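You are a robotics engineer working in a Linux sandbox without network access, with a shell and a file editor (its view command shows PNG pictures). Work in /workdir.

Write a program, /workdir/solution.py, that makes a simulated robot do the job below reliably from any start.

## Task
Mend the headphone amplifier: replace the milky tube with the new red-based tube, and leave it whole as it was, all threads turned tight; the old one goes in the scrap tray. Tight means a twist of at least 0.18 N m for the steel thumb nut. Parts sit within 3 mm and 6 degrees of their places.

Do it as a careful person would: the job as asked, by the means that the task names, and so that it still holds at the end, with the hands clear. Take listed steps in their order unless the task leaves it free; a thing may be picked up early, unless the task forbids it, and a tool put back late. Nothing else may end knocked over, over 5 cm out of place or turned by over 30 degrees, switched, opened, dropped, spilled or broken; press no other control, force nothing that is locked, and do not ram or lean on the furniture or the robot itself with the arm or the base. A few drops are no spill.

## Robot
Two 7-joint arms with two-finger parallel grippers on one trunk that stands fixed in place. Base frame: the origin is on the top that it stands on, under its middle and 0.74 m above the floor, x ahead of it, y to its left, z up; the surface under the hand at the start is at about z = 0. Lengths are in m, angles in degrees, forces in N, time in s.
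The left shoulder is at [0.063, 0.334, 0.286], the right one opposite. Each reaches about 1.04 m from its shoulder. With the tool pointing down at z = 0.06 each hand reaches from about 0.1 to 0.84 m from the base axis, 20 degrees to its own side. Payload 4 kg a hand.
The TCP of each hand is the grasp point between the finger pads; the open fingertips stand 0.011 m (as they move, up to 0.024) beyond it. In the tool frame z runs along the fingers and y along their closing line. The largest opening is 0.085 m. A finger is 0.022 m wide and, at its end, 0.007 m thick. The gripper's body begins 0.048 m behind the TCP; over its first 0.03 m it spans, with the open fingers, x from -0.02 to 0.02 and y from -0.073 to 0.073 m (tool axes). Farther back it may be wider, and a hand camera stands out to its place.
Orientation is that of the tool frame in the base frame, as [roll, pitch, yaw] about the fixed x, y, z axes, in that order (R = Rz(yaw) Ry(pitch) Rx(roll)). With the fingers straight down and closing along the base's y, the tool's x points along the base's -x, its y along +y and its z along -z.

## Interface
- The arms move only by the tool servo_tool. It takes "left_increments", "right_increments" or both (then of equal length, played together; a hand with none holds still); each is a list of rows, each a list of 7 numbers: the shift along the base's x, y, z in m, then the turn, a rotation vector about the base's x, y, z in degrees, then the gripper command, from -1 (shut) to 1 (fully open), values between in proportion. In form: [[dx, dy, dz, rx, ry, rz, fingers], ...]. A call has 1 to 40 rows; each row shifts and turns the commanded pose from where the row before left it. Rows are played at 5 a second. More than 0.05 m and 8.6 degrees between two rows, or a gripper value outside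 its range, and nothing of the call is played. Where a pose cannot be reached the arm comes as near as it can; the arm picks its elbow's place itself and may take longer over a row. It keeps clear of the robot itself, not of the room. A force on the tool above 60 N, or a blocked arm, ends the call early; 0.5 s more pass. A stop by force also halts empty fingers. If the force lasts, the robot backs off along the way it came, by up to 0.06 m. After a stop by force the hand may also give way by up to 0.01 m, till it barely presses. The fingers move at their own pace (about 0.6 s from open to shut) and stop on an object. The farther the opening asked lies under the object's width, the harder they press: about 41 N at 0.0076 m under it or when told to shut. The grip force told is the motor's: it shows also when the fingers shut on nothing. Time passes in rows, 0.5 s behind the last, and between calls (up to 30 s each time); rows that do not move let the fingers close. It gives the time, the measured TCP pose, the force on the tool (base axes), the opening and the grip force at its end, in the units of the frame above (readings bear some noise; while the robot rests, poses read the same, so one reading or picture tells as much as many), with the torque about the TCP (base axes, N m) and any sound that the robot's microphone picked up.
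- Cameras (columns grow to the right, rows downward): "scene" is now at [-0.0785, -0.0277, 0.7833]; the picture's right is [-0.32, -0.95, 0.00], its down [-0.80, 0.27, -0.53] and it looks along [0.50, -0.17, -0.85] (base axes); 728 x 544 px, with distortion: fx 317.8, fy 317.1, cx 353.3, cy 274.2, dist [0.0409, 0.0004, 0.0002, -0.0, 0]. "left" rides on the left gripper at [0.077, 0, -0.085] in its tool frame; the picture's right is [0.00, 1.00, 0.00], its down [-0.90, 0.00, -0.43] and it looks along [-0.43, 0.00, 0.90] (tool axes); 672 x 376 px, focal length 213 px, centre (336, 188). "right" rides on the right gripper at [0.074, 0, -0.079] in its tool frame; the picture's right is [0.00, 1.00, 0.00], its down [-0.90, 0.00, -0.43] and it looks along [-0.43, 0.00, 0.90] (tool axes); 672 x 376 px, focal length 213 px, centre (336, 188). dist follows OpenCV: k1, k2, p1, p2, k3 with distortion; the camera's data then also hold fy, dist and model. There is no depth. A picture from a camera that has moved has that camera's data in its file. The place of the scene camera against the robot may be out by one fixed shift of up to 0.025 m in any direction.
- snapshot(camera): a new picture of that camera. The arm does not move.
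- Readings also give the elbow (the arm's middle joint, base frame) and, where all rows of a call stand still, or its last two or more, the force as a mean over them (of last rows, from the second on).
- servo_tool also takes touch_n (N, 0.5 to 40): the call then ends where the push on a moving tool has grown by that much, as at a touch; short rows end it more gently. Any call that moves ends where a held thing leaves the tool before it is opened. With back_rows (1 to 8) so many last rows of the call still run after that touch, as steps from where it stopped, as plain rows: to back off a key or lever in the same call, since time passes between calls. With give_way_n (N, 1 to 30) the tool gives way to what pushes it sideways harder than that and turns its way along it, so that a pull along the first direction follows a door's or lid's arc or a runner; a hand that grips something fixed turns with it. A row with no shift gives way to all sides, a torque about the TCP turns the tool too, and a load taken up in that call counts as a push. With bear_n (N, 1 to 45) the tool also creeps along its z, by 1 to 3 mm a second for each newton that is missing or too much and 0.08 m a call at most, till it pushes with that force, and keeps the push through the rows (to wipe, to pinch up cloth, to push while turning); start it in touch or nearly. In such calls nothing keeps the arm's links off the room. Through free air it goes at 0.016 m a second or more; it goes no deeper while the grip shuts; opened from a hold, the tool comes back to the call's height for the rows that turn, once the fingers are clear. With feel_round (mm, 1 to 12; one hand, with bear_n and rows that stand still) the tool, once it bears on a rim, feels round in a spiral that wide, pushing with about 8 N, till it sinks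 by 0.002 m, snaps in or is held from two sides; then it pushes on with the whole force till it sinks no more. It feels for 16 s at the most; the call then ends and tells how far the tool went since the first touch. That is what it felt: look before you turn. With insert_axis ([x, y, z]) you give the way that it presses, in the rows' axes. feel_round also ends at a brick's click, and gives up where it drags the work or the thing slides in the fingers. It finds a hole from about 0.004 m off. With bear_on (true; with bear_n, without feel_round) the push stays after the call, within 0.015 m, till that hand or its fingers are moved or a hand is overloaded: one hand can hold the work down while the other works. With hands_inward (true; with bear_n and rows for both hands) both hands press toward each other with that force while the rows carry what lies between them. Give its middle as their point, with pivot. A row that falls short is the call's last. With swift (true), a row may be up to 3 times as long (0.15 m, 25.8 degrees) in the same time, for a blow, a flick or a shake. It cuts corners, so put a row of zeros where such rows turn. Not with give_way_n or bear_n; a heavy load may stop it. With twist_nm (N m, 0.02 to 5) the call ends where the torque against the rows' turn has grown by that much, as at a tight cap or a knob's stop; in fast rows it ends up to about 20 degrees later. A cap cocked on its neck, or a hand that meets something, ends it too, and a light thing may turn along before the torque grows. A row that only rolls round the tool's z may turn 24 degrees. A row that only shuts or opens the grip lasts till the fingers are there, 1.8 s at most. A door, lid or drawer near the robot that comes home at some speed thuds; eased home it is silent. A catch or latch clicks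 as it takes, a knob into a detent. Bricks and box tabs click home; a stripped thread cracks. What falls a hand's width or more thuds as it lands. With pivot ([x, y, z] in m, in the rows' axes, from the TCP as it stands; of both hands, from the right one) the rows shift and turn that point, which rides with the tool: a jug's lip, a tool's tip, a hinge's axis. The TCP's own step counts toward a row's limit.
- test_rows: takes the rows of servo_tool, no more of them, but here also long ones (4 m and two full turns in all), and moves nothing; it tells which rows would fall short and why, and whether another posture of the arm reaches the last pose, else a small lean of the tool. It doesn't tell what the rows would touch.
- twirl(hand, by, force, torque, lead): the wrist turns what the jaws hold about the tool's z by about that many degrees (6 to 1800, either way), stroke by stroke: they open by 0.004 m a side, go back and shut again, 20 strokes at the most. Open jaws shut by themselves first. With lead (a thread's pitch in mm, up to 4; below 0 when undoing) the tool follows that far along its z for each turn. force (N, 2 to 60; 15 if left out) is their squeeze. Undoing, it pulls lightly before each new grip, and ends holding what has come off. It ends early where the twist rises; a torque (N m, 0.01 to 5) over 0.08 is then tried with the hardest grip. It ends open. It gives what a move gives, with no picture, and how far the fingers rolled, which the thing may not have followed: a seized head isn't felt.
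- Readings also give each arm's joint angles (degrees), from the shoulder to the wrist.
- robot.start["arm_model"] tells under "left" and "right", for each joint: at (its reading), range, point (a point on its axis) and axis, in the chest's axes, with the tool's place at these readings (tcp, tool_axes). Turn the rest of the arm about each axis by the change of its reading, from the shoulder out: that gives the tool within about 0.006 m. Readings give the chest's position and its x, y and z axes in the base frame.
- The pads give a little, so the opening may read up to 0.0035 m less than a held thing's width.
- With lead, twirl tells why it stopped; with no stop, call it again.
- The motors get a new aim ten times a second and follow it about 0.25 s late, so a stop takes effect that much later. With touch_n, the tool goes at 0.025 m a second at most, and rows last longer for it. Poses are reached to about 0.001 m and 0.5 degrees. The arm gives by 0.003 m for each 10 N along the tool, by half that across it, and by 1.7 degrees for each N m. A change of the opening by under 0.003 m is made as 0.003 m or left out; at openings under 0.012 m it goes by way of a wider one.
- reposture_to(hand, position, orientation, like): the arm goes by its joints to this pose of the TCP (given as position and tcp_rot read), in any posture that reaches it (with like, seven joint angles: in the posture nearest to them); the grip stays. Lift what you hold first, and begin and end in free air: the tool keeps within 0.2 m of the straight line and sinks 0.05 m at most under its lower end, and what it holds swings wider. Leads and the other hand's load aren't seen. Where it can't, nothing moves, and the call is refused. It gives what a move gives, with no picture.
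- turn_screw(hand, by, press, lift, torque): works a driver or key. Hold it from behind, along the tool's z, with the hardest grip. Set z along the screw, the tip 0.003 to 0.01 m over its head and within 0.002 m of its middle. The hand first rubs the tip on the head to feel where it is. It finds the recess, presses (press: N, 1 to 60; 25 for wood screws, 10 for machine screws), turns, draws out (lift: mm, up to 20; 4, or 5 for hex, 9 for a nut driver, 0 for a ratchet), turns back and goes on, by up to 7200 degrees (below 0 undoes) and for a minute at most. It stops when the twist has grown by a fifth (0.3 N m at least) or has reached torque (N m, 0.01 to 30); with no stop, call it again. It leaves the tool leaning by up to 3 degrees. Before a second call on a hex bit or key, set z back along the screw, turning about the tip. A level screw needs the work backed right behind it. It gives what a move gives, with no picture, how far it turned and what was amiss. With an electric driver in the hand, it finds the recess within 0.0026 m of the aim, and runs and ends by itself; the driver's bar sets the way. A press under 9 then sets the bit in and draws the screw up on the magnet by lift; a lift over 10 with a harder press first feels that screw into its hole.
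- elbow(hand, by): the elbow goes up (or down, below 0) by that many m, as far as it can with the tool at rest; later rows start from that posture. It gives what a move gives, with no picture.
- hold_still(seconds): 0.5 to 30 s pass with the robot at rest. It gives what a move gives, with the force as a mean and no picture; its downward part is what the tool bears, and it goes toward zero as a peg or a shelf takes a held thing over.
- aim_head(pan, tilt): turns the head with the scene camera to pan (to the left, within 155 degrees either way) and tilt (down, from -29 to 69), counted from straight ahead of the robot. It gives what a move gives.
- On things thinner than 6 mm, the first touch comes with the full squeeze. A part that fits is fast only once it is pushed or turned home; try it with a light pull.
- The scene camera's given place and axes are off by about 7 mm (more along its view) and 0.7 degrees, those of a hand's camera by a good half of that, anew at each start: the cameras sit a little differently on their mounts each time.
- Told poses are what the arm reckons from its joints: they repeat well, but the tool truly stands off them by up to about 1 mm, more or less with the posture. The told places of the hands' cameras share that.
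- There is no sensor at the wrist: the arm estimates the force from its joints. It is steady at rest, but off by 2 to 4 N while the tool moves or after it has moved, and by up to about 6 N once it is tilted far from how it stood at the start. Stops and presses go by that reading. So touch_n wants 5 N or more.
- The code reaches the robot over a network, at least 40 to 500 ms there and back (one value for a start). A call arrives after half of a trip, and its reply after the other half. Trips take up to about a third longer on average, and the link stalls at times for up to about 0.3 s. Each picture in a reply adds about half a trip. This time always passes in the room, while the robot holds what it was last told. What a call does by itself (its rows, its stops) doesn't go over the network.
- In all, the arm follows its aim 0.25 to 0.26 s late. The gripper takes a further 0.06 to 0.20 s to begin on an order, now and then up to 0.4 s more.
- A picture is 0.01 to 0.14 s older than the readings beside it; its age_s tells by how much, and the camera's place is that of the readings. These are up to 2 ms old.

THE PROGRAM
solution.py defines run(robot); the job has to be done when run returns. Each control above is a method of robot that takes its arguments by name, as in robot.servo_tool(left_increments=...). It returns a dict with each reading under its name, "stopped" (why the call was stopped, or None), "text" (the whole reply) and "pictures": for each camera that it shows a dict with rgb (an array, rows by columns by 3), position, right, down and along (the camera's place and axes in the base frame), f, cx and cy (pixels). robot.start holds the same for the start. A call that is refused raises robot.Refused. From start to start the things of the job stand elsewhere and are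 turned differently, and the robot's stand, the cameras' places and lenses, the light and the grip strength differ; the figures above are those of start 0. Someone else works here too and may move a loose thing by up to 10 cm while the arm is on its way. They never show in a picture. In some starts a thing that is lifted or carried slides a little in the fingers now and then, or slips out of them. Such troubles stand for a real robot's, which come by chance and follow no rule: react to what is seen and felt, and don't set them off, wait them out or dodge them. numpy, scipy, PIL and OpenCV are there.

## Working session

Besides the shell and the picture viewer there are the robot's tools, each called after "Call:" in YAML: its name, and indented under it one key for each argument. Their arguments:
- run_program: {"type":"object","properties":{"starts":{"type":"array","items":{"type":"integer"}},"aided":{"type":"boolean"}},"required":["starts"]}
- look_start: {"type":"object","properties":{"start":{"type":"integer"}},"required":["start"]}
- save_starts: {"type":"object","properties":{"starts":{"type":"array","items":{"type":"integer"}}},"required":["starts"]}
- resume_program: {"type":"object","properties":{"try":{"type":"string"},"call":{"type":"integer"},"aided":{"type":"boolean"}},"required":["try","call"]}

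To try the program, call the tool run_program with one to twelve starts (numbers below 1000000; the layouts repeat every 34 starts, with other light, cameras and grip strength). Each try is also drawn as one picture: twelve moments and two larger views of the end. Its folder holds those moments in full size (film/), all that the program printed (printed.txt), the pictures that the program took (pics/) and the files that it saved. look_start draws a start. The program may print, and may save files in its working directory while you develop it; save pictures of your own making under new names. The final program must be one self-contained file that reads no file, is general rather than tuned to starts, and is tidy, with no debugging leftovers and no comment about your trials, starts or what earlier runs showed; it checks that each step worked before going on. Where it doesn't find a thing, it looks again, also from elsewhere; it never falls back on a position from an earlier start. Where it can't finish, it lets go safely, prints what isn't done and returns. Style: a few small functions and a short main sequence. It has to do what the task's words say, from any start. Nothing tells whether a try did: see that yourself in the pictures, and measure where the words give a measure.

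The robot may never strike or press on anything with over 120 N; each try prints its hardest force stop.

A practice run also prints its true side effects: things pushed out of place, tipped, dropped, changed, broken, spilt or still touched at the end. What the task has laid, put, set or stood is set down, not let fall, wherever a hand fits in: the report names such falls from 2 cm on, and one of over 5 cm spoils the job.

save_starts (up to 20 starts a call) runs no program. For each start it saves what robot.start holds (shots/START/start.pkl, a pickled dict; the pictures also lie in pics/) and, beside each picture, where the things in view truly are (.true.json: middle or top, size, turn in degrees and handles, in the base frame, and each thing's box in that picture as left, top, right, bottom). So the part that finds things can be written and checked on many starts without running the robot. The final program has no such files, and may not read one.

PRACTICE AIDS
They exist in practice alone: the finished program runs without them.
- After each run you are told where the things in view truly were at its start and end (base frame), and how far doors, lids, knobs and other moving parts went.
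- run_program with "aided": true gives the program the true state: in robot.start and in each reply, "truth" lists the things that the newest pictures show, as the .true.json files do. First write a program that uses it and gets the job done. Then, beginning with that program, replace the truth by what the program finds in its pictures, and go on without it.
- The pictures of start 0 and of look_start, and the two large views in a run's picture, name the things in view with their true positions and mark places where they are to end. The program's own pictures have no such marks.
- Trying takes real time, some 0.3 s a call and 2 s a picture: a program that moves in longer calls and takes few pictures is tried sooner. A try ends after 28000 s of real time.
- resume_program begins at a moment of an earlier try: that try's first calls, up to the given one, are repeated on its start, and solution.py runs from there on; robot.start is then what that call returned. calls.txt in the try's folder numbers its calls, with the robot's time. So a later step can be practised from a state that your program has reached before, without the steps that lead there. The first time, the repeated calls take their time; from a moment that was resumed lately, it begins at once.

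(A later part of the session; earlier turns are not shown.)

```bash
cd /workdir && cat src/d_arm.py src/e_bench.py
```

```text
# ---------------------------------------------------------------- arms

UPPER_ARM, FOREARM, HAND = 0.4208, 0.3144, 0.3095
WIDEST = 0.085


class Arm:
    """One arm: its last readings, its camera's correction, its load and the TCP's pose in the load's frame."""

    def __init__(self, robot, side):
        self.robot, self.side = robot, side
        self.sign = 1 if side == "left" else -1
        self.shoulder = np.array([0.06, 0.33 * self.sign, 0]) + robot.start["chest position"]
        self.rest = downward(0.12, 0.66 * self.sign, 0.36, 80 * self.sign)
        self.reply, self.opening, self.mount = robot.start, WIDEST, np.eye(4)
        self.load = self.hold = None

    def reading(self, name):
        return np.array(self.reply[f"{self.side}_{name}"], float)

    @property
    def tcp(self):
        return pose(*self.reading("position"), *self.reading("tcp_rot")[::-1])

    @property
    def carried(self):
        return self.tcp @ inv(self.hold)

    def height(self, goal):
        """How far the load is above the goal."""
        return self.carried[2, 3] - goal[2, 3]

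    def look(self):
        view = View(self.robot.snapshot(camera=self.side)["pictures"][self.side], self.mount)
        return view.without(*(placed(self.tcp, corners) for corners in fingers(self.reading("grip_width"))))

    def facing(self, point):
        """The hand's yaw over this point at which the wrist is in the middle of its range."""
        return heading(point - self.shoulder)

    def joints(self, tcp):
        """The joint angles for a pose with the elbow up; not a number where the arm is too long or short."""
        wrist = tcp[:3, 3] - HAND * tcp[:3, 2] - self.shoulder
        span = norm(wrist)
        if not 0.24 < span < 0.731:
            return np.full(7, np.nan)
        lift = np.arccos(wrist[2] / span) - np.arccos((UPPER_ARM**2 + span**2 - FOREARM**2) / (2 * UPPER_ARM * span))
        bend = np.arccos((span**2 - UPPER_ARM**2 - FOREARM**2) / (2 * UPPER_ARM * FOREARM))
        lift, bend, swing = np.degrees(lift), np.degrees(bend), heading(wrist)
        hand = inv(pose(yaw=swing, pitch=lift + bend)) @ tcp @ np.diag([-1, -1, 1, 1])
        twist, tilt, roll = Rotation.from_matrix(hand[:3, :3]).as_euler("ZYZ", degrees=True)
        return np.array([-self.sign * swing, lift, 0, bend, self.sign * twist, tilt, self.sign * roll])

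    def strain(self, *poses):
        """How near the poses bring the elbow or the wrist to the end of its range, which is at 1."""
        angles = np.array([self.joints(tcp)[3:] for tcp in poses])
        return np.nan_to_num(abs(angles - [75, 0, 60, 0]) / [70, 130, 57, 175], nan=2).max()

    def line(self, start, end, step=0.04):
        """Poses along a straight line, rolled the way round that the wrist's range allows."""
        axis = np.cross(start[:3, 2], end[:3, 2])
        lean = axis / max(norm(axis), 1e-9) * np.degrees(np.arctan2(norm(axis), start[:3, 2] @ end[:3, 2]))
        shift = end[:3, 3] - start[:3, 3]
        unrolled = moved(start, shift, lean)
        roll = heading(unrolled[:3, :3].T @ end[:3, 0])
        first, second = self.joints(start), self.joints(unrolled)
        if np.isfinite(first + second).all():
            wrist = self.sign * (first[6] + wrapped(second[6] - first[6])) + roll
            roll += wrapped(wrist) - wrist
        count = int(np.ceil(max(norm(shift) / step, np.hypot(norm(lean), roll) / 8, 1)))
        return [moved(start, shift * t, lean * t) @ pose(yaw=roll * t) for t in np.arange(1, count + 1) / count]

    def rows(self, poses):
        rows, aim = [], self.tcp
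        for target in poses:
            shift, turn = step_between(aim, target)
            rows.append([*shift.round(4), *turn.round(1)])
            aim = moved(aim, rows[-1][:3], rows[-1][3:])
        return rows

    def increments(self, rows):
        return {f"{self.side}_increments": [[*map(float, row), 2 * self.opening / WIDEST - 1] for row in rows]}

    def can_follow(self, corners):
        """Asks the robot whether straight lines through these poses are within reach and clear of itself."""
        poses = []
        for start, end in zip([self.tcp, *corners], corners):
            poses += self.line(start, end)[::-1][::6][::-1]
        return "every row is in reach" in self.robot.test_rows(**self.increments(self.rows(poses)))["text"]

    def play(self, rows, **options):
        """Plays the rows. Returns True if the touch or twist that was asked for ended them."""
        for first in range(0, len(rows), 40):
            self.reply = self.robot.servo_tool(**self.increments(rows[first:first + 40]), **options)
            stopped = self.reply["stopped"] or ""
            if self.load and ("left the tool" in stopped or self.reading("grip_width") < self.load.size[1] - 0.005):
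                part, self.load = self.load, None
                part.frame, part.seated, part.fallen = pose(*self.carried[:2, 3], 0, heading(self.carried[:3, 0])), False, True
                raise Trouble(f"the {part.name} slipped out of the fingers")
            if "asked" in stopped or "feel_round" in options:
                return True
            if stopped or "out of reach" in self.reply["text"]:
                raise Trouble(stopped or f"the {self.side} arm fell short")
        return False

    def move(self, target, step=0.04, **options):
        return self.play(self.rows(self.line(self.tcp, target, step)), **options)

    def settle(self, target):
        """Moves, and corrects what the arm's servo leaves over."""
        for _ in range(4):
            shift, turn = step_between(self.tcp, target)
            if norm(shift * [1, 1, 0.4]) < 0.0006 and norm(turn) < 0.8:
                break
            share = 0.7 if norm(shift) < 0.002 and norm(turn) < 2 else 1
            self.move(moved(self.tcp, shift * share, turn * share), 0.02)

    def grip(self, opening):
        """Sets the fingers' opening, and returns the width between them."""
        self.opening = opening
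        self.play([[0] * 6])
        return float(self.reading("grip_width"))

    def roll(self, by, rise=0.0, opening=None, **options):
        """Rolls the hand about the vertical, after setting the fingers' opening if one is given."""
        count, pause = int(abs(by) / 22.6) + 1, opening not in (None, self.opening)
        self.opening = opening if pause else self.opening
        return self.play([[0] * 6] * pause + [[0, 0, round(rise / count, 4), 0, 0, by / count]] * count, **options)

    def raise_elbow(self):
        if abs(self.reading("joint angles")[2]) > 30:
            self.reply = self.robot.elbow(hand=self.side, by=0.3)

    def reposture(self, target):
        angles = Rotation.from_matrix(target[:3, :3]).as_euler("xyz", degrees=True).tolist()
        self.reply = self.robot.reposture_to(hand=self.side, position=target[:3, 3].tolist(),
                                             orientation=angles, like=self.joints(target).tolist())


# ---------------------------------------------------------------- the bench

@dataclass(eq=False)
class Part:
    """A thing on the bench. Its frame lies in the middle of its foot."""

    name: str
    shapes: list
    size: tuple
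    grip: float = 0.0
    seat: np.ndarray = None
    entry: float = 0.0
    frame: np.ndarray = None
    seated: bool = False
    fallen: bool = False
    tumbled: tuple = ()
    walls: tuple = ()

    @property
    def round(self):
        return self.size[0] == self.size[1]

    @property
    def tilt(self):
        return 90 * round(np.arccos(np.clip(self.frame[2, 2], -1, 1)) / (np.pi / 2))

    @property
    def upright(self):
        return self.tilt == 0

    @property
    def foot(self):
        """The frame, in its own, of the end that it stands on."""
        return pose(z=self.size[2], pitch=180) if self.tilt == 180 else pose()

    @property
    def other_ways_up(self):
        """The tilts that it may have after a fall, each with what it then looks like."""
        return self.tumbled if self.fallen and not self.seated else ()

    @property
    def open(self):
        return self.size[1] + 0.018

    @property
    def shut(self):
        return self.size[1] - 0.008

    @property
    def turns(self):
        """The turns about its own axis that leave it as it is."""
        return [pose(yaw=yaw) for yaw in (0, 180, 90, -90, 30, -30, 60, -60, 120, -120, 150, -150)[:12 if self.round else 2]]

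    def box(self):
        return placed(self.frame, block(*self.size[:2], 0, self.size[2]))

    def balls(self, frame, widths=(0, 1)):
        """Points along the edges and the middle of the part's box, as balls without a radius."""
        length, width, height = self.size
        points = np.vstack([block(length * i, width * j, 0, height) for i in (0.2, 0.6, 1) for j in widths])
        return np.c_[placed(frame, points), np.zeros(len(points))]


def boxes(frame, *entries):
    return [(frame @ pose(x, y), size) for x, y, *size in entries]


def gap(balls, solids):
    """The least distance between the balls and the boxes."""
    frames, sizes = inv([frame for frame, _ in solids]), np.array([size for _, size in solids])[..., None]
    local = frames[:, :3, :3] @ balls[:, :3].T + frames[:, :3, 3:]
    beyond = abs(local - sizes * [[0], [0], [0.5]]) - sizes / 2 - [[0.003], [0.003], [0]]
    return (norm(np.maximum(beyond, 0), axis=1) + np.minimum(beyond.max(1), 0) - balls[:, 3]).min()


class Bench:
    """Where everything is, as far as it has been seen, and the ways that keep clear of it."""

    def __init__(self, robot):
        self.robot = robot
        self.arms = [Arm(robot, side) for side in ("left", "right")]
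        self.arm = self.busy = self.board = None
        self.body = boxes(pose(), (-0.04, 0, 0.14, 0.05, 0.12), (-0.08, 0, 0.12, 0.05, 0.8)) + [
            (pose(*arm.shoulder[:2], 0, yaw), (0.106, 0.04, 0.6)) for arm in self.arms for yaw in (0, 45, 90, 135)]
        self.amp = Part("amplifier", CHASSIS, (0.22, 0.148, 0.06))
        self.tray = Part("scrap tray", TRAY, (0.13, 0.10, 0.025), walls=(
            (-0.063, 0, 0.004, 0.1, 0.025), (0.063, 0, 0.004, 0.1, 0.025), (0, -0.048, 0.13, 0.004, 0.025), (0, 0.048, 0.13, 0.004, 0.025)))
        self.nuts = [Part(f"{side} thumb nut", NUT, (0.026, 0.026, 0.015), 0.026, pose(x, 0, 0.151), seated=True, tumbled=TUMBLED_NUT)
                     for side, x in (("left", -POST), ("right", POST))]
        self.cage = Part("cage", CAGE, (0.178, 0.056, 0.092), 0.086, pose(z=0.059), 0.011, seated=True)
        self.bar = Part("retainer bar", BAR, (0.162, 0.018, 0.008), 0.025, pose(z=0.138), 0.021, seated=True)
        self.shield = Part("shield", SHIELD, (0.038, 0.038, 0.076), 0.073, pose(z=0.059), 0.028, seated=True, tumbled=TUMBLED_SHIELD)
        self.old = Part("milky tube", TUBE, (0.026, 0.026, 0.071), 0.062, pose(z=0.060), seated=True)
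        self.new = Part("new tube", TUBE, (0.026, 0.026, 0.071), 0.062, pose(z=0.060), 0.008)
        self.parts = [self.tray, *self.nuts, self.cage, self.bar, self.shield, self.old, self.new]
        self.cage_spot, self.clutter = None, []

    @property
    def helper(self):
        return self.arms[self.arm is self.arms[0]]

    def lay_out(self, frame):
        """Puts the board round the amplifier, and the tray where to begin looking for it."""
        self.board, self.tray.frame = frame, frame @ pose(-0.218, -0.008, BOARD_TOP)
        self.update(self.amp, frame)

    def update(self, part, frame):
        part.frame = frame
        for other in self.parts:
            if other.seated:
                other.frame = self.amp.frame @ other.seat

    def shapes(self, part):
        """What the part looks like; the amplifier with all that sits on it."""
        if part is not self.amp:
            return part.shapes
        return [(placed(other.seat, corners), tone) for other in self.parts if other.seated
                for corners, tone in other.shapes] + FITTINGS + CHASSIS

    def floor(self, points, part=None):
        """The height of the table, board, tray, chassis or transformers under the points, or of the part's seat."""
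        levels = [(self.board, 0.077, (0.29, 0.135), BOARD_TOP), (self.tray.frame, 0, (0.06, 0.045), 0.014),
                  (self.amp.frame, 0.033, (0.11, 0.074), 0.06), (self.amp.frame, 0.078, (0.085, 0.024), 0.115)]
        if part is not None:
            levels.append((self.amp.frame, 0, (0.089, 0.028), part.seat[2, 3]))
        return np.max([top * (abs(placed(inv(frame), points)[..., :2] - [0, y]) < half).all(-1) for frame, y, half, top in levels], 0)

    def things(self, *ignored):
        """Boxes round the parts, the output tubes, the posts, the grey ring, the chassis and the transformers."""
        solids = [solid for part in self.parts if part.frame is not None and part not in ignored
                  for solid in boxes(part.frame, *part.walls or [(0, 0, *part.size)])]
        solids += boxes(self.amp.frame, *[(x, 0, 0.03, 0.03, 0.131) for x in (-0.042, 0.042)],
                        *[(x, 0, 0.01, 0.01, 0.159) for x in (-POST, POST)])
        solids += boxes(self.amp.frame, (0, 0.033, *self.amp.size), (0, 0.078, 0.17, 0.047, 0.114))
        return solids + boxes(self.board, (*GREY_RING, 0.044, 0.044, 0.022))

    def kept_free(self, part):
        """Boxes round the places where the part must not be left: over the sockets, and for the nuts the cage's spot."""
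        saved = self.cage.seated and self.cage_spot is not None and part in self.nuts
        return boxes(self.amp.frame, (0, 0, 0.214, 0.084, 0.2)) + [(self.cage_spot, self.cage.size)] * saved

    def solids(self, *ignored):
        """The things, the robot, the board and the space behind it where the leaflet leans."""
        leaflet = boxes(self.board @ pose(0.35, 0.215, roll=-25), (0, 0.15, 0.55, 0.3, 0.3))
        return self.things(*ignored) + self.body + boxes(self.board, (0, 0.077, 0.575, 0.265, BOARD_TOP)) + leaflet

    def room(self, arm, tcp, opening, solids):
        """How much room the hand has at this pose; less than none if the arm does not reach it."""
        balls = hand_balls(opening)
        balls[:, :3] = placed(tcp, balls[:, :3])
        return min((balls[:, 2] - balls[:, 3]).min(), gap(balls, solids), 0.1 * (0.995 - arm.strain(tcp)))

    def fits(self, arm, tcp, opening, *ignored):
        return arm.strain(tcp) < 0.98 and self.room(arm, tcp, opening, self.solids(*ignored)) > 0.0015

    def route(self, arm, start, end, load=None, hold=None):
        """The corners of a free way up, across and down; None if there is none."""
        high, solids = max(0.22, 0.195 + load.grip if load else 0), self.solids(load)
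        stops = [downward(*frame[:2, 3], high, arm.facing(frame[:3, 3])) for frame in (start, self.amp.frame, end)]
        hubs = [moved(tcp, stops[1][:3, 3] - tcp[:3, 3]) for tcp in (start, end)]
        for via, height in product(([], stops[1:2], hubs[:1], hubs[1:], hubs, stops[::2], stops), (high, 0.13)):
            up, over = (raised(tcp, max(height - tcp[2, 3], 0)) for tcp in (start, end))
            corners = [up, *via, over]
            poses = (tcp for a, b in zip(corners, corners[1:]) for tcp in arm.line(a, b)[::-1])
            if (start[2, 3] > height or arm.strain(up) < 0.98) and arm.strain(over, *via) < 0.98 and all(
                    self.room(arm, tcp, 0.044, solids) > 0.001 and (not load or gap(load.balls(tcp @ inv(hold)), solids) > 0.003)
                    for tcp in poses):
                return [*corners, end]
        return None

    def travel(self, arm, end):
        corners = self.route(arm, arm.tcp, end, arm.load, arm.hold)
        if corners is None:
            raise Trouble(f"the {arm.side} hand has no free way")
        for corner in corners:
            shift, turn = step_between(arm.tcp, corner)
            if norm(shift) > 0.003 or norm(turn) > 1:
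                arm.move(corner, 0.02 if arm.load else 0.04)
            if corner is corners[0]:
                arm.raise_elbow()

    def ready(self, arm):
        """A pose high over the table, between the arm's shoulder and the amplifier."""
        yaw = arm.facing(self.amp.frame[:3, 3])
        return pose(*arm.shoulder[:2], 0.34, yaw) @ downward(0.38)

    def use(self, arm):
        """Gives the table to this arm, or to none, and sends the others to their rest."""
        if self.busy not in (arm, None):
            self.travel(self.busy, self.ready(self.busy))
            self.busy.reposture(self.busy.rest)
        if arm not in (self.busy, None):
            arm.reposture(self.ready(arm))
        self.busy = arm

    def free_spots(self, part, *ignored):
        """Frames with room round the part, the handiest first.

        The flat bar is easiest to take from the transformers. The nuts are not carried over the gaps round these.
        """
        taken, spots = self.things(part, *ignored) + self.kept_free(part) + self.clutter + [(self.tray.frame, self.tray.size)], []
        for x, y, yaw in product(np.arange(-0.26, 0.27, 0.015), np.arange(-0.02, 0.2, 0.015), [0] if part.round else [0, 90]):
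            spot = self.board @ pose(x, y, BOARD_TOP, yaw)
            away, apart = (norm(spot[:2, 3] - arm.shoulder[:2]) for arm in (self.arm, self.helper))
            if 0.25 < away < 0.66 and (abs(part.balls(inv(self.board) @ spot)[:, :2] - [0, 0.077]) < [0.28, 0.125]).all():
                room = gap(part.balls(spot), taken)
                crosses = part in self.nuts and (abs(np.linspace(part.seat[:2, 3], (x, y)) - [0, 0.08]) < [0.1, 0.05]).all(1).any()
                if room > 0.008:
                    spots.append((spot, abs(away - 0.37) + 12 * max(0.035 - room, 0) + 6 * max(0.155 - apart, 0) + 0.3 * crosses))
        shelf = self.amp.frame @ pose(0, 0.078, 0.115)
        return [shelf] * bool(part is self.bar and gap(part.balls(shelf), taken) > 0) + [spot for spot, _ in sorted(spots, key=last)]
```

```bash
cd /workdir && cat src/f_finding.py
```

```text
# ---------------------------------------------------------------- finding things

SEEN, CLEARLY_SEEN = 0.25, 0.4


def masked(bench, view, part, frame):
    """The view without what stands higher than the part would at this frame.

    Steel parts on their sides look too much like the chassis, so below the dark tops they are sought on the open mat only.
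    """
    if part is bench.amp:
        return view.without(*(other.box() for other in bench.parts[1:] if other.frame is not None and not other.seated))
    top = part.balls(frame)[:, 2].max()
    if part.other_ways_up and abs(frame[2, 2]) < 0.5 and top < 0.115:
        top = 0
    return view.without(*(placed(other, block(*size[:2], max(top - other[2, 3], 0), size[2]))
                          for other, size in bench.things(part) if other[2, 3] + size[2] > top + 0.004))


def standing(bench, view, part, radius, tilt=0, shapes=None):
    """The frame with this tilt, near the part's last one, that fits the picture best, and how well it does."""
    shapes, lies, middle = shapes or bench.shapes(part), tilt == 90, pose(z=part.size[2] / 2)
    slack = (0, 0.004, 0.004, 6, 0, 0) if lies else (0.004, 0.004, 0, 0, 0, 0 if part.round else 3)

    def floor(frame):
        return part.frame[2, 3] if part.seat is None else bench.floor((frame @ middle)[:3, 3], part)

    def grounded(frame, level):
        yaw = heading(frame[:3, 2] if lies else frame[:3, 0] * np.sign(frame[2, 2]))
        return pose(*(frame @ middle)[:2, 3], level + part.size[0 if lies else 2] / 2, yaw, tilt) @ inv(middle)

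    def fitted(frame):
        frame = grounded(frame, floor(frame))
        return fit([masked(bench, view, part, frame)], shapes, frame, slack)[::2]

    found = [fitted(part.frame)]
    turns = np.arange(0, 360, 10) if lies else (0,) if part.round else np.arange(-42, 43, 3) if part.seat is None else np.arange(-90, 90, 3)
    levels = {part.frame[2, 3]} if part.seat is None else {BOARD_TOP, 0.06, 0.115, round(part.seat[2, 3], 2)}
    for level in levels if radius and found[0][1] < 0.55 else []:
        start = grounded(part.frame, level)
        found += [fitted(frame) for frame in search(masked(bench, view, part, start), shapes, start, radius, turns)
                  if abs(floor(frame) - level) < 0.015
                  and (part is bench.amp or gap(part.balls(raised(frame, 0.002), [1]), bench.things(part)) > -0.008)]
    return max(found, key=lambda item: item[1] + 0.08 * (item is found[0]))


def resting(bench, base, yaw):
    """The frame of a tube that lies with its base's middle over this point, perhaps across the board's edge."""
    along = np.arange(-0.017, 0.05, 0.002)
    radii = np.select([along < -0.0095, along < 0.0095], [0.009, 0.014], 0.013)
    least = bench.floor(placed(pose(*base, yaw), along[:, None] * [1, 0, 0])) + radii
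    slope = min(np.arange(-0.3, 0.3, 0.02), key=lambda slope: (least - slope * (along - 0.016)).max())
    return pose(*base[:2], (least - slope * along).max(), yaw, 90 - np.degrees(slope)) @ pose(z=-0.0185)


def refit_tube(bench, view, tube, frame):
    """The frame near this one, standing or lying like it, that fits the picture best, and how well it does."""
    if frame[2, 2] > 0.8:
        frame = pose(*frame[:2, 3], bench.floor(frame[:3, 3]))
        return fit([masked(bench, view, tube, frame)], TUBE, frame, (0.004, 0.004, 0, 0, 0, 0))[::2]
    frame = resting(bench, placed(frame, np.array([0, 0, 0.0185])), heading(frame[:3, 2]))
    return fit([masked(bench, view, tube, frame)], LYING_TUBE, frame, (0, 0.004, 0.004, 6, 0, 0))[::2]


def tubes(bench, view, tube, centre, radius):
    """The frames of the red-based tubes in the picture, each with how well it fits."""
    for x, y, length, width in ((0, -0.056, 0.58, 0.005), (0, 0.21, 0.58, 0.005), (-0.288, 0.077, 0.005, 0.27), (0.288, 0.077, 0.005, 0.27)):
        view.busy |= view.hull(placed(bench.board, block(length, width, 0, BOARD_TOP, x=x, y=y)))
    for patch in red_patches(view, centre, radius, 0.019):
        ray = patch + (view.eye - patch) * np.arange(0.12, -0.01, -0.001)[:, None] / (view.eye[2] - patch[2])
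        patch = ray[np.argmax(ray[:, 2] < bench.floor(ray) + 0.0155)]
        matches = {yaw: tube_match(view, patch, yaw, 90) for yaw in range(0, 360, 5)}
        yaw = max(matches, key=lambda yaw: matches[yaw][1] + 0.25 * matches[yaw][2])
        lying, support = refit_tube(bench, view, tube, resting(bench, matches[yaw][0], yaw))
        yield max((lying, min(support, matches[yaw][2])), refit_tube(bench, view, tube, pose(*tube_match(view, patch, 0, 0)[0])), key=last)


def locate(bench, arm, part, radius=0.13, least=SEEN):
    """Looks for the part round its last place, not minding its twin or the grey ring. Returns whether it was seen.

    The frame of a round part is set square to the board, so that the fingers fit between it and a wall.
    """
    part = bench.amp if part.seated else part
    view = arm.look().without(placed(bench.board, ring(0.022, BOARD_TOP, 0.022) + [*GREY_RING, 0]),
                              *(twin.box() for twin in bench.parts if twin.shapes is part.shapes and twin is not part))
    if part.shapes is TUBE:
        found = [refit_tube(bench, view, part, part.frame), *tubes(bench, view, part, part.frame[:3, 3], radius)]
    else:
        found = [standing(bench, view, part, radius, *way) for way in ((), *part.other_ways_up)]
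    frame, support = max(found, key=last)
    if part.round and frame[2, 2] > 0.8:
        frame[:3, :3] = max(bench.board @ part.turns, key=lambda square: square[:3, 0] @ frame[:3, 0])[:3, :3]
    if support > least:
        bench.update(part, frame)
    return support > least


def visit(bench, arm, tcp):
    """Brings the hand to this pose if it can go there with room to spare. Tells whether it is there."""
    with suppress(Trouble, bench.robot.Refused):
        corners = bench.route(arm, arm.tcp if arm is bench.busy else bench.ready(arm), tcp)
        if corners and bench.room(arm, tcp, WIDEST, bench.body) > 0.008:
            bench.use(arm)
            if arm.can_follow(corners):
                bench.travel(arm, tcp)
                return True
    return False


def lookouts(bench, arm, point):
    """Brings the hand to one pose after the other from which its camera sees the point between the open fingers."""
    for back, yaw in product((-0.04, 0.03, 0.1, 0.15), (0, 90, -90, 130, -130)):
        tcp = downward(*point[:2], 0.22, arm.facing(point) + yaw) @ pose(x=-back)
        if visit(bench, arm, tcp):
            arm.grip(WIDEST)
            yield tcp


def look_closer(bench, arm, part):
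    """Looks at a fallen part from as low as there is room, to tell which way up it is. Returns whether it was seen."""
    middle = placed(part.frame, np.array([0, 0, part.size[2] / 2]))
    for height, yaw in product((0.07, 0.1, 0.13, 0.16), (0, 90, -90)):
        tcp = downward(*middle[:2], middle[2] + height, arm.facing(middle) + yaw) @ pose(x=-0.04)
        if bench.room(arm, tcp, arm.opening, bench.solids()) > 0.01 and visit(bench, arm, tcp):
            break
    return locate(bench, arm, part, 0.06, CLEARLY_SEEN)


def find(bench, part):
    """Looks for the part from one side after the other."""
    expected = part.frame
    for arm in sorted(bench.arms, key=lambda arm: arm is not bench.arm):
        for count, _ in enumerate(islice(lookouts(bench, arm, expected[:3, 3]), 4)):
            if locate(bench, arm, part, 0.13 + 0.05 * count) and (not part.other_ways_up or look_closer(bench, arm, part)):
                return
            part.frame = expected
    raise Trouble(f"the {part.name} was not found")


def scene_views(robot):
    for pan in (0, 35, -35):
        robot.aim_head(pan=pan, tilt=69)
        yield View(robot.snapshot(camera="scene")["pictures"]["scene"])


def close_views(bench, arm):
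    """Pictures of the amplifier from above and from three sides. The first one improves its frame."""
    views = []
    for x, y, z, yaw in ((0, 0.02, 0.3, 0), (-0.04, 0, 0.23, -100), (0.08, 0.06, 0.23, 100), (0.06, 0, 0.23, 0)):
        point = placed(bench.board, np.array([x, y, z]))
        if visit(bench, arm, downward(*point, arm.facing(point) + yaw)):
            views.append(arm.look())
            if len(views) == 1:
                bench.lay_out(search(views[0], WHOLE, bench.board, 0.06, np.arange(-4, 5), 0.002, 1)[0])
    return views


def calibration(views, frame, shift):
    """The amplifier's frame and the camera's mount that fit the pictures, starting from this shift of the camera, and how well."""
    for view in views:
        view.mount = pose(*shift)
    frame = moved(frame, views[0].told[:3, :2] @ shift * [1, 1, 0])
    frame, mount, support = fit(views, WHOLE, frame, (0.01, 0.01, 0, 0, 0, 3), (0.004, 0.004, 0.008, 0.7, 0.7, 0.7), FAR)
    return frame, pose(*shift) @ mount, support


def survey(bench):
    """Finds the amplifier, first with the head and then with the better arm, whose camera it calibrates. Returns the pictures."""
    for arm in bench.arms:
        arm.reposture(arm.rest)
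    views = [arm.look() for arm in bench.arms]
    for scene in scene_views(bench.robot):
        rough = search(scene, NUTS_ON + CHASSIS + MAT, pose(0.35), 0.5, np.arange(0, 360, 3), 0.005, 3)
        rough, _, support = max((fit([scene], WHOLE, frame, (0.02, 0.02, 0.02, 0, 0, 3), reaches=FAR) for frame in rough), key=last)
        if support < 0.5:
            continue
        bench.lay_out(raised(rough, -rough[2, 3]))
        bench.arm = min(bench.arms, key=lambda arm: abs(norm(rough[:2, 3] - arm.shoulder[:2]) - 0.44))
        close = close_views(bench, bench.arm)
        fits = [calibration(close, bench.board, shift) for shift in product((0, -0.009, 0.009), repeat=2) if len(close) > 1]
        frame, mount, support = max(fits, key=last, default=(None, None, 0))
        if support > 0.62:
            for camera in (bench.arm, *close):
                camera.mount = mount
            scene.told = frame @ inv(rough) @ scene.told
            bench.lay_out(frame)
            return close + [scene] + views
        bench.use(None)
    raise Trouble("the amplifier was not found")


def more_views(bench):
    """Further pictures of the table, from the head and from both hands."""
    bench.use(None)
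    yield from scene_views(bench.robot)
    for arm, x, y in product(bench.arms, (-0.35, 0, 0.35), (-0.12, 0.15)):
        for _ in islice(lookouts(bench, arm, placed(bench.board, np.array([x, y, 0]))), 1):
            yield arm.look()


def find_new_tube(bench, views):
    """Goes through the pictures for red patches, and looks at each from close by."""
    tried = []
    for view in chain(views, more_views(bench)):
        view = view.without(bench.tray.box(), *(placed(frame, block(*size[:2], 0, size[2])) for frame, size in bench.things(bench.new)))
        for frame, support in sorted(tubes(bench, view, bench.new, bench.board[:3, 3], 0.6), key=last, reverse=True):
            if support > 0.12 and all(norm(frame[:3, 3] - point) > 0.05 for point in tried):
                tried.append(frame[:3, 3])
                bench.new.frame = frame
                with suppress(Trouble):
                    return find(bench, bench.new)
                bench.new.frame = None
    raise Trouble("the new tube was not found")
```

```bash
cd /workdir && cat src/g_handling.py
```

```text
# ---------------------------------------------------------------- where things go

def on_the_mat(bench, part):
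    """Upright frames on free spots from which the working arm can take the part again."""
    for spot in bench.free_spots(part):
        frames = [spot @ turn for turn in part.turns]
        if any(bench.arm.strain(tcp, hover(tcp)) < 0.9 and bench.fits(bench.arm, tcp, part.open + 0.004, part)
               for tcp in frames @ downward(z=part.grip)):
            yield frames


def in_its_seat(bench, part):
    return [bench.amp.frame @ part.seat], [bench.amp.frame @ part.seat @ turn for turn in part.turns]


def in_the_tray(bench, part):
    """Frames in which the tube leans far over, with its pins on the tray's floor."""
    for tilt, yaw in product((90, 75, 60, 52, 45, 35), (0, 30, -30, 60, -60, 90)):
        yield [bench.tray.frame @ pose(z=0.018, yaw=yaw + half) @ pose(x=-0.022, pitch=tilt) @ pose(z=-0.009) @ turn
               for half in (0, 180) for turn in part.turns[:4]]


def lying_on_the_mat(bench, part, turns=12):
    """Lying frames on roomy spots, in all directions."""
    for spot in bench.free_spots(Part("room", [], (0.08, 0.08, 0.03)), part):
        yield [pose(*spot[:2, 3], BOARD_TOP + part.size[0] / 2 + 0.001, yaw, 90) @ pose(z=-part.size[2] / 2) @ turn
               for yaw in range(0, 360, 15) for turn in part.turns[:turns]]


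def handy_for_tipping(bench, part):
    """Frames in which the part lies, or is upside down, and the working arm can tip it with ease; none if that is so already."""
    def handy(frame):
        return bench.arm.strain(frame @ hold, hover(frame @ hold)) < 0.75 and bench.fits(bench.arm, frame @ hold, part.open + 0.01, part)

    if part.tilt == 90:
        hold, groups = crosswise(waists(part)[0], 0, 50, 0, 0, 0.02), lying_on_the_mat(bench, part, 1)
    else:
        hold, groups = crosswise(part.size[2] - waists(part)[0], 0, 130, 0, 0, 0.02), (
            spot @ part.foot @ part.turns for spot in bench.free_spots(part))
    return [] if handy(part.frame) else (filter(handy, frames) for frames in groups)


def waists(part):
    """How far from its foot a round part is taken in order to tip it up, and where else if there is no room."""
    return list(dict.fromkeys(max(share * part.size[2], 0.014) for share in (0.65, 0.28)))


def hover(tcp):
    return raised(tcp, np.clip(0.22 - tcp[2, 3], 0.04, 0.09))


def crosswise(along, spin, lean, skew, yaw, back=0.0175):
    """A hold across a round part: so far from its foot, spun about its axis, leaning to its tip and turned about the vertical."""
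    return pose(z=along, roll=skew) @ pose(yaw=spin, pitch=-lean) @ downward(z=back, yaw=yaw)


def first_that_fit(bench, arm, part, families):
    for family in families:
        yield from islice((hold for hold in family
                           if all(bench.fits(arm, part.frame @ hold, opening, part) for opening in (part.open, part.size[1]))), 1)


def top_holds(bench, arm, part):
    """Poses of the TCP, in the part's frame, from straight above a part that stands on either end."""
    return first_that_fit(bench, arm, part, ([part.foot @ turn @ downward(z=part.grip + more) for more in (0, 0.001)] for turn in part.turns))


def tipping_holds(bench, arm, part):
    """Holds from which the arm can stand a lying part up, or lay one down that is upside down."""
    if part.tilt == 90:
        ways = product(waists(part), (0, 10, -10, 20, -20), (50, 58, 42), (0, 180))
    else:
        ways = product([part.size[2] - waists(part)[0]], range(0, 360, 30), (130,), (0, 180))
    return first_that_fit(bench, arm, part, ([crosswise(along, spin, lean, 0, yaw, back) for back in np.arange(0.014, 0.0201, 0.001)]
                                             for along, spin, lean, yaw in ways))


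def cramped_holds(bench, arm, part):
    """Holds on a standing part that are higher up, off its middle or leaning."""
    shifts = dict.fromkeys(np.array([0, 1, -1, 2, -2]) * (part.size[0] - part.size[1]) / 5)
    heights = np.arange(part.grip - 0.022, part.size[2] - min(0.012, part.size[2] / 2 - 0.001), 0.002)
    return first_that_fit(bench, arm, part, ([part.foot @ turn @ pose(x, 0, z, pitch=lean) @ downward(z=0.022) for z in heights]
                                             for lean, x, turn in product((0, -15, 15, -30, -45), shifts, part.turns)))


def roomy_holds(bench, arm, part):
    """Holds on a lying part that leave the hand room, as square and as near its middle as can be.

    Taken askew, it turns into line between the fingers.
    """
    def room(hold):
        return min(bench.room(arm, part.frame @ hold, part.open, solids), 0.1 * (0.98 - arm.strain(hover(part.frame @ hold))), 0.004)

    def cost(values, yaw):
        return abs(values[0] - 0.56 * part.size[2]) / 10 + abs(values[3]) / 8000 - 2 * room(crosswise(*values, yaw))

    solids = bench.solids(part)
    for along, lean, yaw in product(np.multiply([(0.48, 0.75), (0.28, 0.48)], part.size[2]), ((40, 100), (100, 140)), (0, 180)):
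        best = differential_evolution(cost, [along, (-32, 32), lean, (-20, 20)], (yaw,), maxiter=30, popsize=10, polish=False)
        if room(hold := crosswise(*best.x, yaw)) > 0.001:
            yield hold


def plan(bench, arm, part, goals, most=0.98, holds=top_holds):
    """A goal to which the arm can bring the part with at most this strain, and the hold for that; None if there is none.

    The goals come in groups, the best group first. Within a group, little strain and level fingers count.
    """
    start = arm.tcp if arm is bench.busy else bench.ready(arm)
    if arm.load:
        ways = [(arm.hold, [start])]
    else:
        arm.opening = part.open
        ways = ((hold, bench.route(arm, start, part.frame @ hold)) for hold in holds(bench, arm, part)
                if arm.strain(part.frame @ hold, hover(part.frame @ hold)) < most)
    ways, refused = list(islice(filter(last, ways), 12)), 0
    for group in goals(bench, part) if ways else []:
        options = [(max(arm.strain(goal @ hold, hover(goal @ hold), there[-1]), 0.4),
                    abs(there[-1][2, 1]) + abs((goal @ hold)[2, 1]), goal, hold, there)
                   for goal in group for hold, there in ways if there and bench.fits(arm, goal @ hold, part.open, part)]
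        for strain, _, goal, hold, there in sorted(options, key=lambda option: option[0] + option[1]):
            back = (there and strain < most and refused < 30 and bench.route(arm, hover(goal @ hold), bench.ready(arm))
                    and bench.route(arm, there[-1], goal @ hold, part, hold))
            if back:
                bench.use(arm)
                if arm.can_follow(there + back):
                    return goal, hold
                refused += 1
                if not arm.can_follow(there):
                    there.clear()
    return None


def choices(bench, part, goals):
    """Arms, goals, strains and holds to try, the best first. A part that lies, or is hard to get at, goes by way of the mat."""
    arms = bench.arm, bench.helper
    if part.upright:
        ways = (goals, top_holds), (on_the_mat, top_holds), (on_the_mat, cramped_holds)
        return [(arm, aim, most, holds) for (aim, holds), arm, most in product(ways, arms, (0.85, 0.97))
                if arm is bench.arm or aim is not in_its_seat]
    ways = {90: ((on_the_mat, 0.85, tipping_holds), (handy_for_tipping, 0.97, roomy_holds),
                 (on_the_mat, 0.97, tipping_holds), (lying_on_the_mat, 0.97, roomy_holds)),
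            180: ((lying_on_the_mat, 0.95, tipping_holds), (handy_for_tipping, 0.97, top_holds), (handy_for_tipping, 0.97, cramped_holds))}
    return [(arm, *way) for way, arm in product(ways[part.tilt], arms)]


# ---------------------------------------------------------------- taking and setting down

PECKS = [pose(x / 1000, y / 1000) for x, y in ((0, 0), (0, 0), (1.5, 0), (-1.5, 0), (0, 1.5), (0, -1.5), (3, 0), (-3, 0),
                                              (1.5, 1.5), (-1.5, 1.5), (-1.5, -1.5), (1.5, -1.5), (0, 3), (0, -3))]


def take(bench, arm, part, hold):
    """Comes down on the part with open fingers, looking on the way, and grips it.

    The camera sees a lying tube too slantwise to do more than confirm its place, and a tumbled part even for that.
    """
    arm.opening, planned = part.open, part.frame
    bench.travel(arm, hover(part.frame @ hold))
    for _ in range(1 + part.upright):
        seen = (part.other_ways_up and not part.upright) or locate(bench, arm, part)
        shift, turn = step_between(planned, part.frame)
        if not seen or norm(shift) > (0.008 if part.upright else 0.018) or norm(turn) > 15:
            raise Trouble(f"the {part.name} is not where it was")
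        if not part.upright:
            part.frame = planned
        arm.settle(raised(part.frame @ hold, 0.04))
    if arm.move(part.frame @ hold, 0.005, touch_n=8):
        raise Trouble(f"the fingers met something on their way to the {part.name}")
    arm.settle(part.frame @ hold)
    if not -0.0045 < arm.grip(part.shut) - part.size[1] < (0.0045 if part.upright else 0.011):
        arm.grip(part.open)
        raise Trouble(f"the fingers missed the {part.name}")
    arm.load, arm.hold = part, inv(part.frame) @ arm.tcp


def let_go(bench, arm, frame):
    """Leaves the load at this frame and lifts the hand clear of it."""
    part, arm.load = arm.load, None
    bench.update(part, frame)
    arm.grip(part.open)
    arm.move(hover(arm.tcp), 0.02)


def check_hold(arm, view, hold, sag=0.002, in_front=()):
    """Corrects the hold by what the picture shows of the load, which may have slid down in the fingers."""
    def fitted(view, slide):
        return fit([view], part.shapes, raised(arm.tcp @ inv(hold), -slide), (0.002, 0.002, sag, 0, 0, 0 if part.round else 1))

    part = arm.load
    slides = np.arange(0, min(part.size[2], 0.027), 0.005) if sag else [0]
    slide = max(slides, key=lambda slide: fitted(view, slide)[2] - 0.12 * (slide > 0))
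    frame, _, support = fitted(view.without(*in_front), slide)
    if support > SEEN + 0.12 * (slide > 0):
        arm.hold = inv(frame) @ arm.tcp
    part.frame = arm.carried


def set_down(bench, arm, goal):
    """Lowers the load until it touches, and lets go if that is at the right height."""
    part, hold = arm.load, arm.hold
    bench.travel(arm, hover(goal @ hold))
    for allowed in (0.006, 0.012):
        touched = arm.move(raised(goal @ hold, -0.012), 0.004, touch_n=6)
        if arm.height(goal) > allowed:
            check_hold(arm, arm.look(), hold)
        if touched and arm.height(goal) < allowed:
            return let_go(bench, arm, raised(arm.carried, -arm.height(goal)))
    bench.clutter.append((goal, part.size))
    raise Trouble(f"the {part.name} does not come to rest where it should")


def line_up(bench, arm, seat, height, hold, radius=0):
    """Looks at the load and at the amplifier, and brings the load to this height over a frame in the amplifier's."""
    view = arm.look()
    check_hold(arm, view, hold, in_front=[placed(bench.amp.frame, tube) for tube in OUTPUT_TUBES if arm.carried[2, 3] < 0.125])
    frame, support = standing(bench, view, bench.amp, radius)
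    if support > SEEN:
        bench.update(bench.amp, frame)
    arm.settle(raised(bench.amp.frame @ seat @ arm.hold, height))


def put_in(bench, arm, goal):
    """Lowers the load into its seat, and where it catches tries again a little to the side.

    The tube has to snap in. The other parts are held firmly enough to feel round for the way in.
    """
    part, seat, hold = arm.load, inv(bench.amp.frame) @ goal, arm.hold
    snaps = part is bench.new
    bench.travel(arm, raised(goal @ hold, 0.195 - goal[2, 3]))
    line_up(bench, arm, seat, 0.175 - goal[2, 3], hold, 0.13)
    if arm.move(raised(bench.amp.frame @ seat @ arm.hold, part.entry + 0.008), 0.004, touch_n=6):
        arm.move(raised(arm.tcp, 0.008))
    for peck in PECKS if snaps else PECKS[:6]:
        line_up(bench, arm, seat @ peck, arm.height(goal), hold)
        arm.move(raised(bench.amp.frame @ seat @ peck @ arm.hold, -0.015), 0.003, touch_n=22 if snaps else 7)
        if not snaps and 0.0045 < arm.height(goal) < part.entry + 0.004:
            arm.play([[0] * 6] * 2, bear_n=9, feel_round=3)
        if "snap" in arm.reply["text"] if snaps else arm.height(goal) < 0.0045:
            part.seated = True
            return let_go(bench, arm, goal)
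        arm.move(raised(arm.tcp, max(0.01, part.entry + 0.008 - arm.height(goal))), 0.004)
    raise Trouble(f"the {part.name} does not go into its place")


# ---------------------------------------------------------------- the thumb nuts

PITCH, THREAD, TIGHT = 0.001, 0.0062, 0.18


def over_post(bench, arm, nut, height, yaw):
    point = raised(bench.amp.frame @ nut.seat, nut.grip + height)[:3, 3]
    return downward(*point, arm.facing(point) + yaw)


def stroke(bench, arm, nut, height, start, end, **options):
    """Grips the nut anew and turns it; start and end are the hand's yaws from the middle of its range."""
    target, arm.load = over_post(bench, arm, nut, height, start), None
    arm.roll(start - wrapped(heading(arm.tcp[:3, 0]) - arm.facing(target[:3, 3])), opening=nut.open)
    arm.settle(target)
    arm.load, arm.hold = nut, downward(z=nut.grip)
    return arm.roll(end - start, (end - start) / 360 * PITCH, nut.shut, **options)


def comes_free(arm):
    """Pulls lightly and tells whether the hand could follow."""
    before = arm.tcp
    arm.move(raised(before, 0.0045 + max(arm.reading("ft_force")[2], 0) / 2000))
    return arm.tcp[2, 3] - before[2, 3] > 0.0025


def unscrew(bench, arm, nut):
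    for count in range(24):
        stroke(bench, arm, nut, min(count * PITCH / 2, THREAD), -90, 90)
        if count >= 10 and comes_free(arm):
            return
    raise Trouble(f"the {nut.name} does not come off")


def start_thread(bench, arm, goal):
    """Sets the nut on its post and turns it, until a light pull shows that it has caught."""
    nut, hold = arm.load, arm.hold
    start = over_post(bench, arm, nut, 0.028, 115)
    seat = inv(bench.amp.frame) @ start @ inv(hold)
    seat[:3, 3] = nut.seat[:3, 3]
    bench.travel(arm, start)
    for peck in PECKS:
        line_up(bench, arm, seat @ peck, 0.016, hold, 0.13)
        arm.move(raised(arm.tcp, -0.02), 0.002, touch_n=6)
        arm.roll(-230, -0.001)
        if not comes_free(arm):
            nut.seated = True
            return let_go(bench, arm, goal)
        arm.move(raised(arm.tcp, 0.008))
        arm.roll(230)
    raise Trouble(f"the {nut.name} does not catch its thread")


def twists(arm):
    """Turns on in small steps with the hardest grip, and returns the torques met on the way, the highest last."""
    torques = []
    for _ in range(8):
        arm.roll(-6, opening=0.0)
        torques.append(arm.reading("ft_torque")[2])
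    return sorted(torques)


def tighten(bench, nut):
    """Runs the nut down until, twice in a row, it takes clearly more twist than asked. Tells whether it came to that."""
    arm, free, firm = bench.arm, [], 0
    for count in range(1, 20):
        stiff = stroke(bench, arm, nut, max(THREAD - count * PITCH / 2, 0), 100, -80, twist_nm=0.25)
        if count <= 2:
            free += twists(arm)
        elif stiff or count > 10:
            firm = firm + 1 if np.mean(twists(arm)[-2:]) - np.mean(free) > TIGHT + 0.03 else 0
        if firm == 2:
            break
    let_go(bench, arm, nut.frame)
    return firm == 2
```

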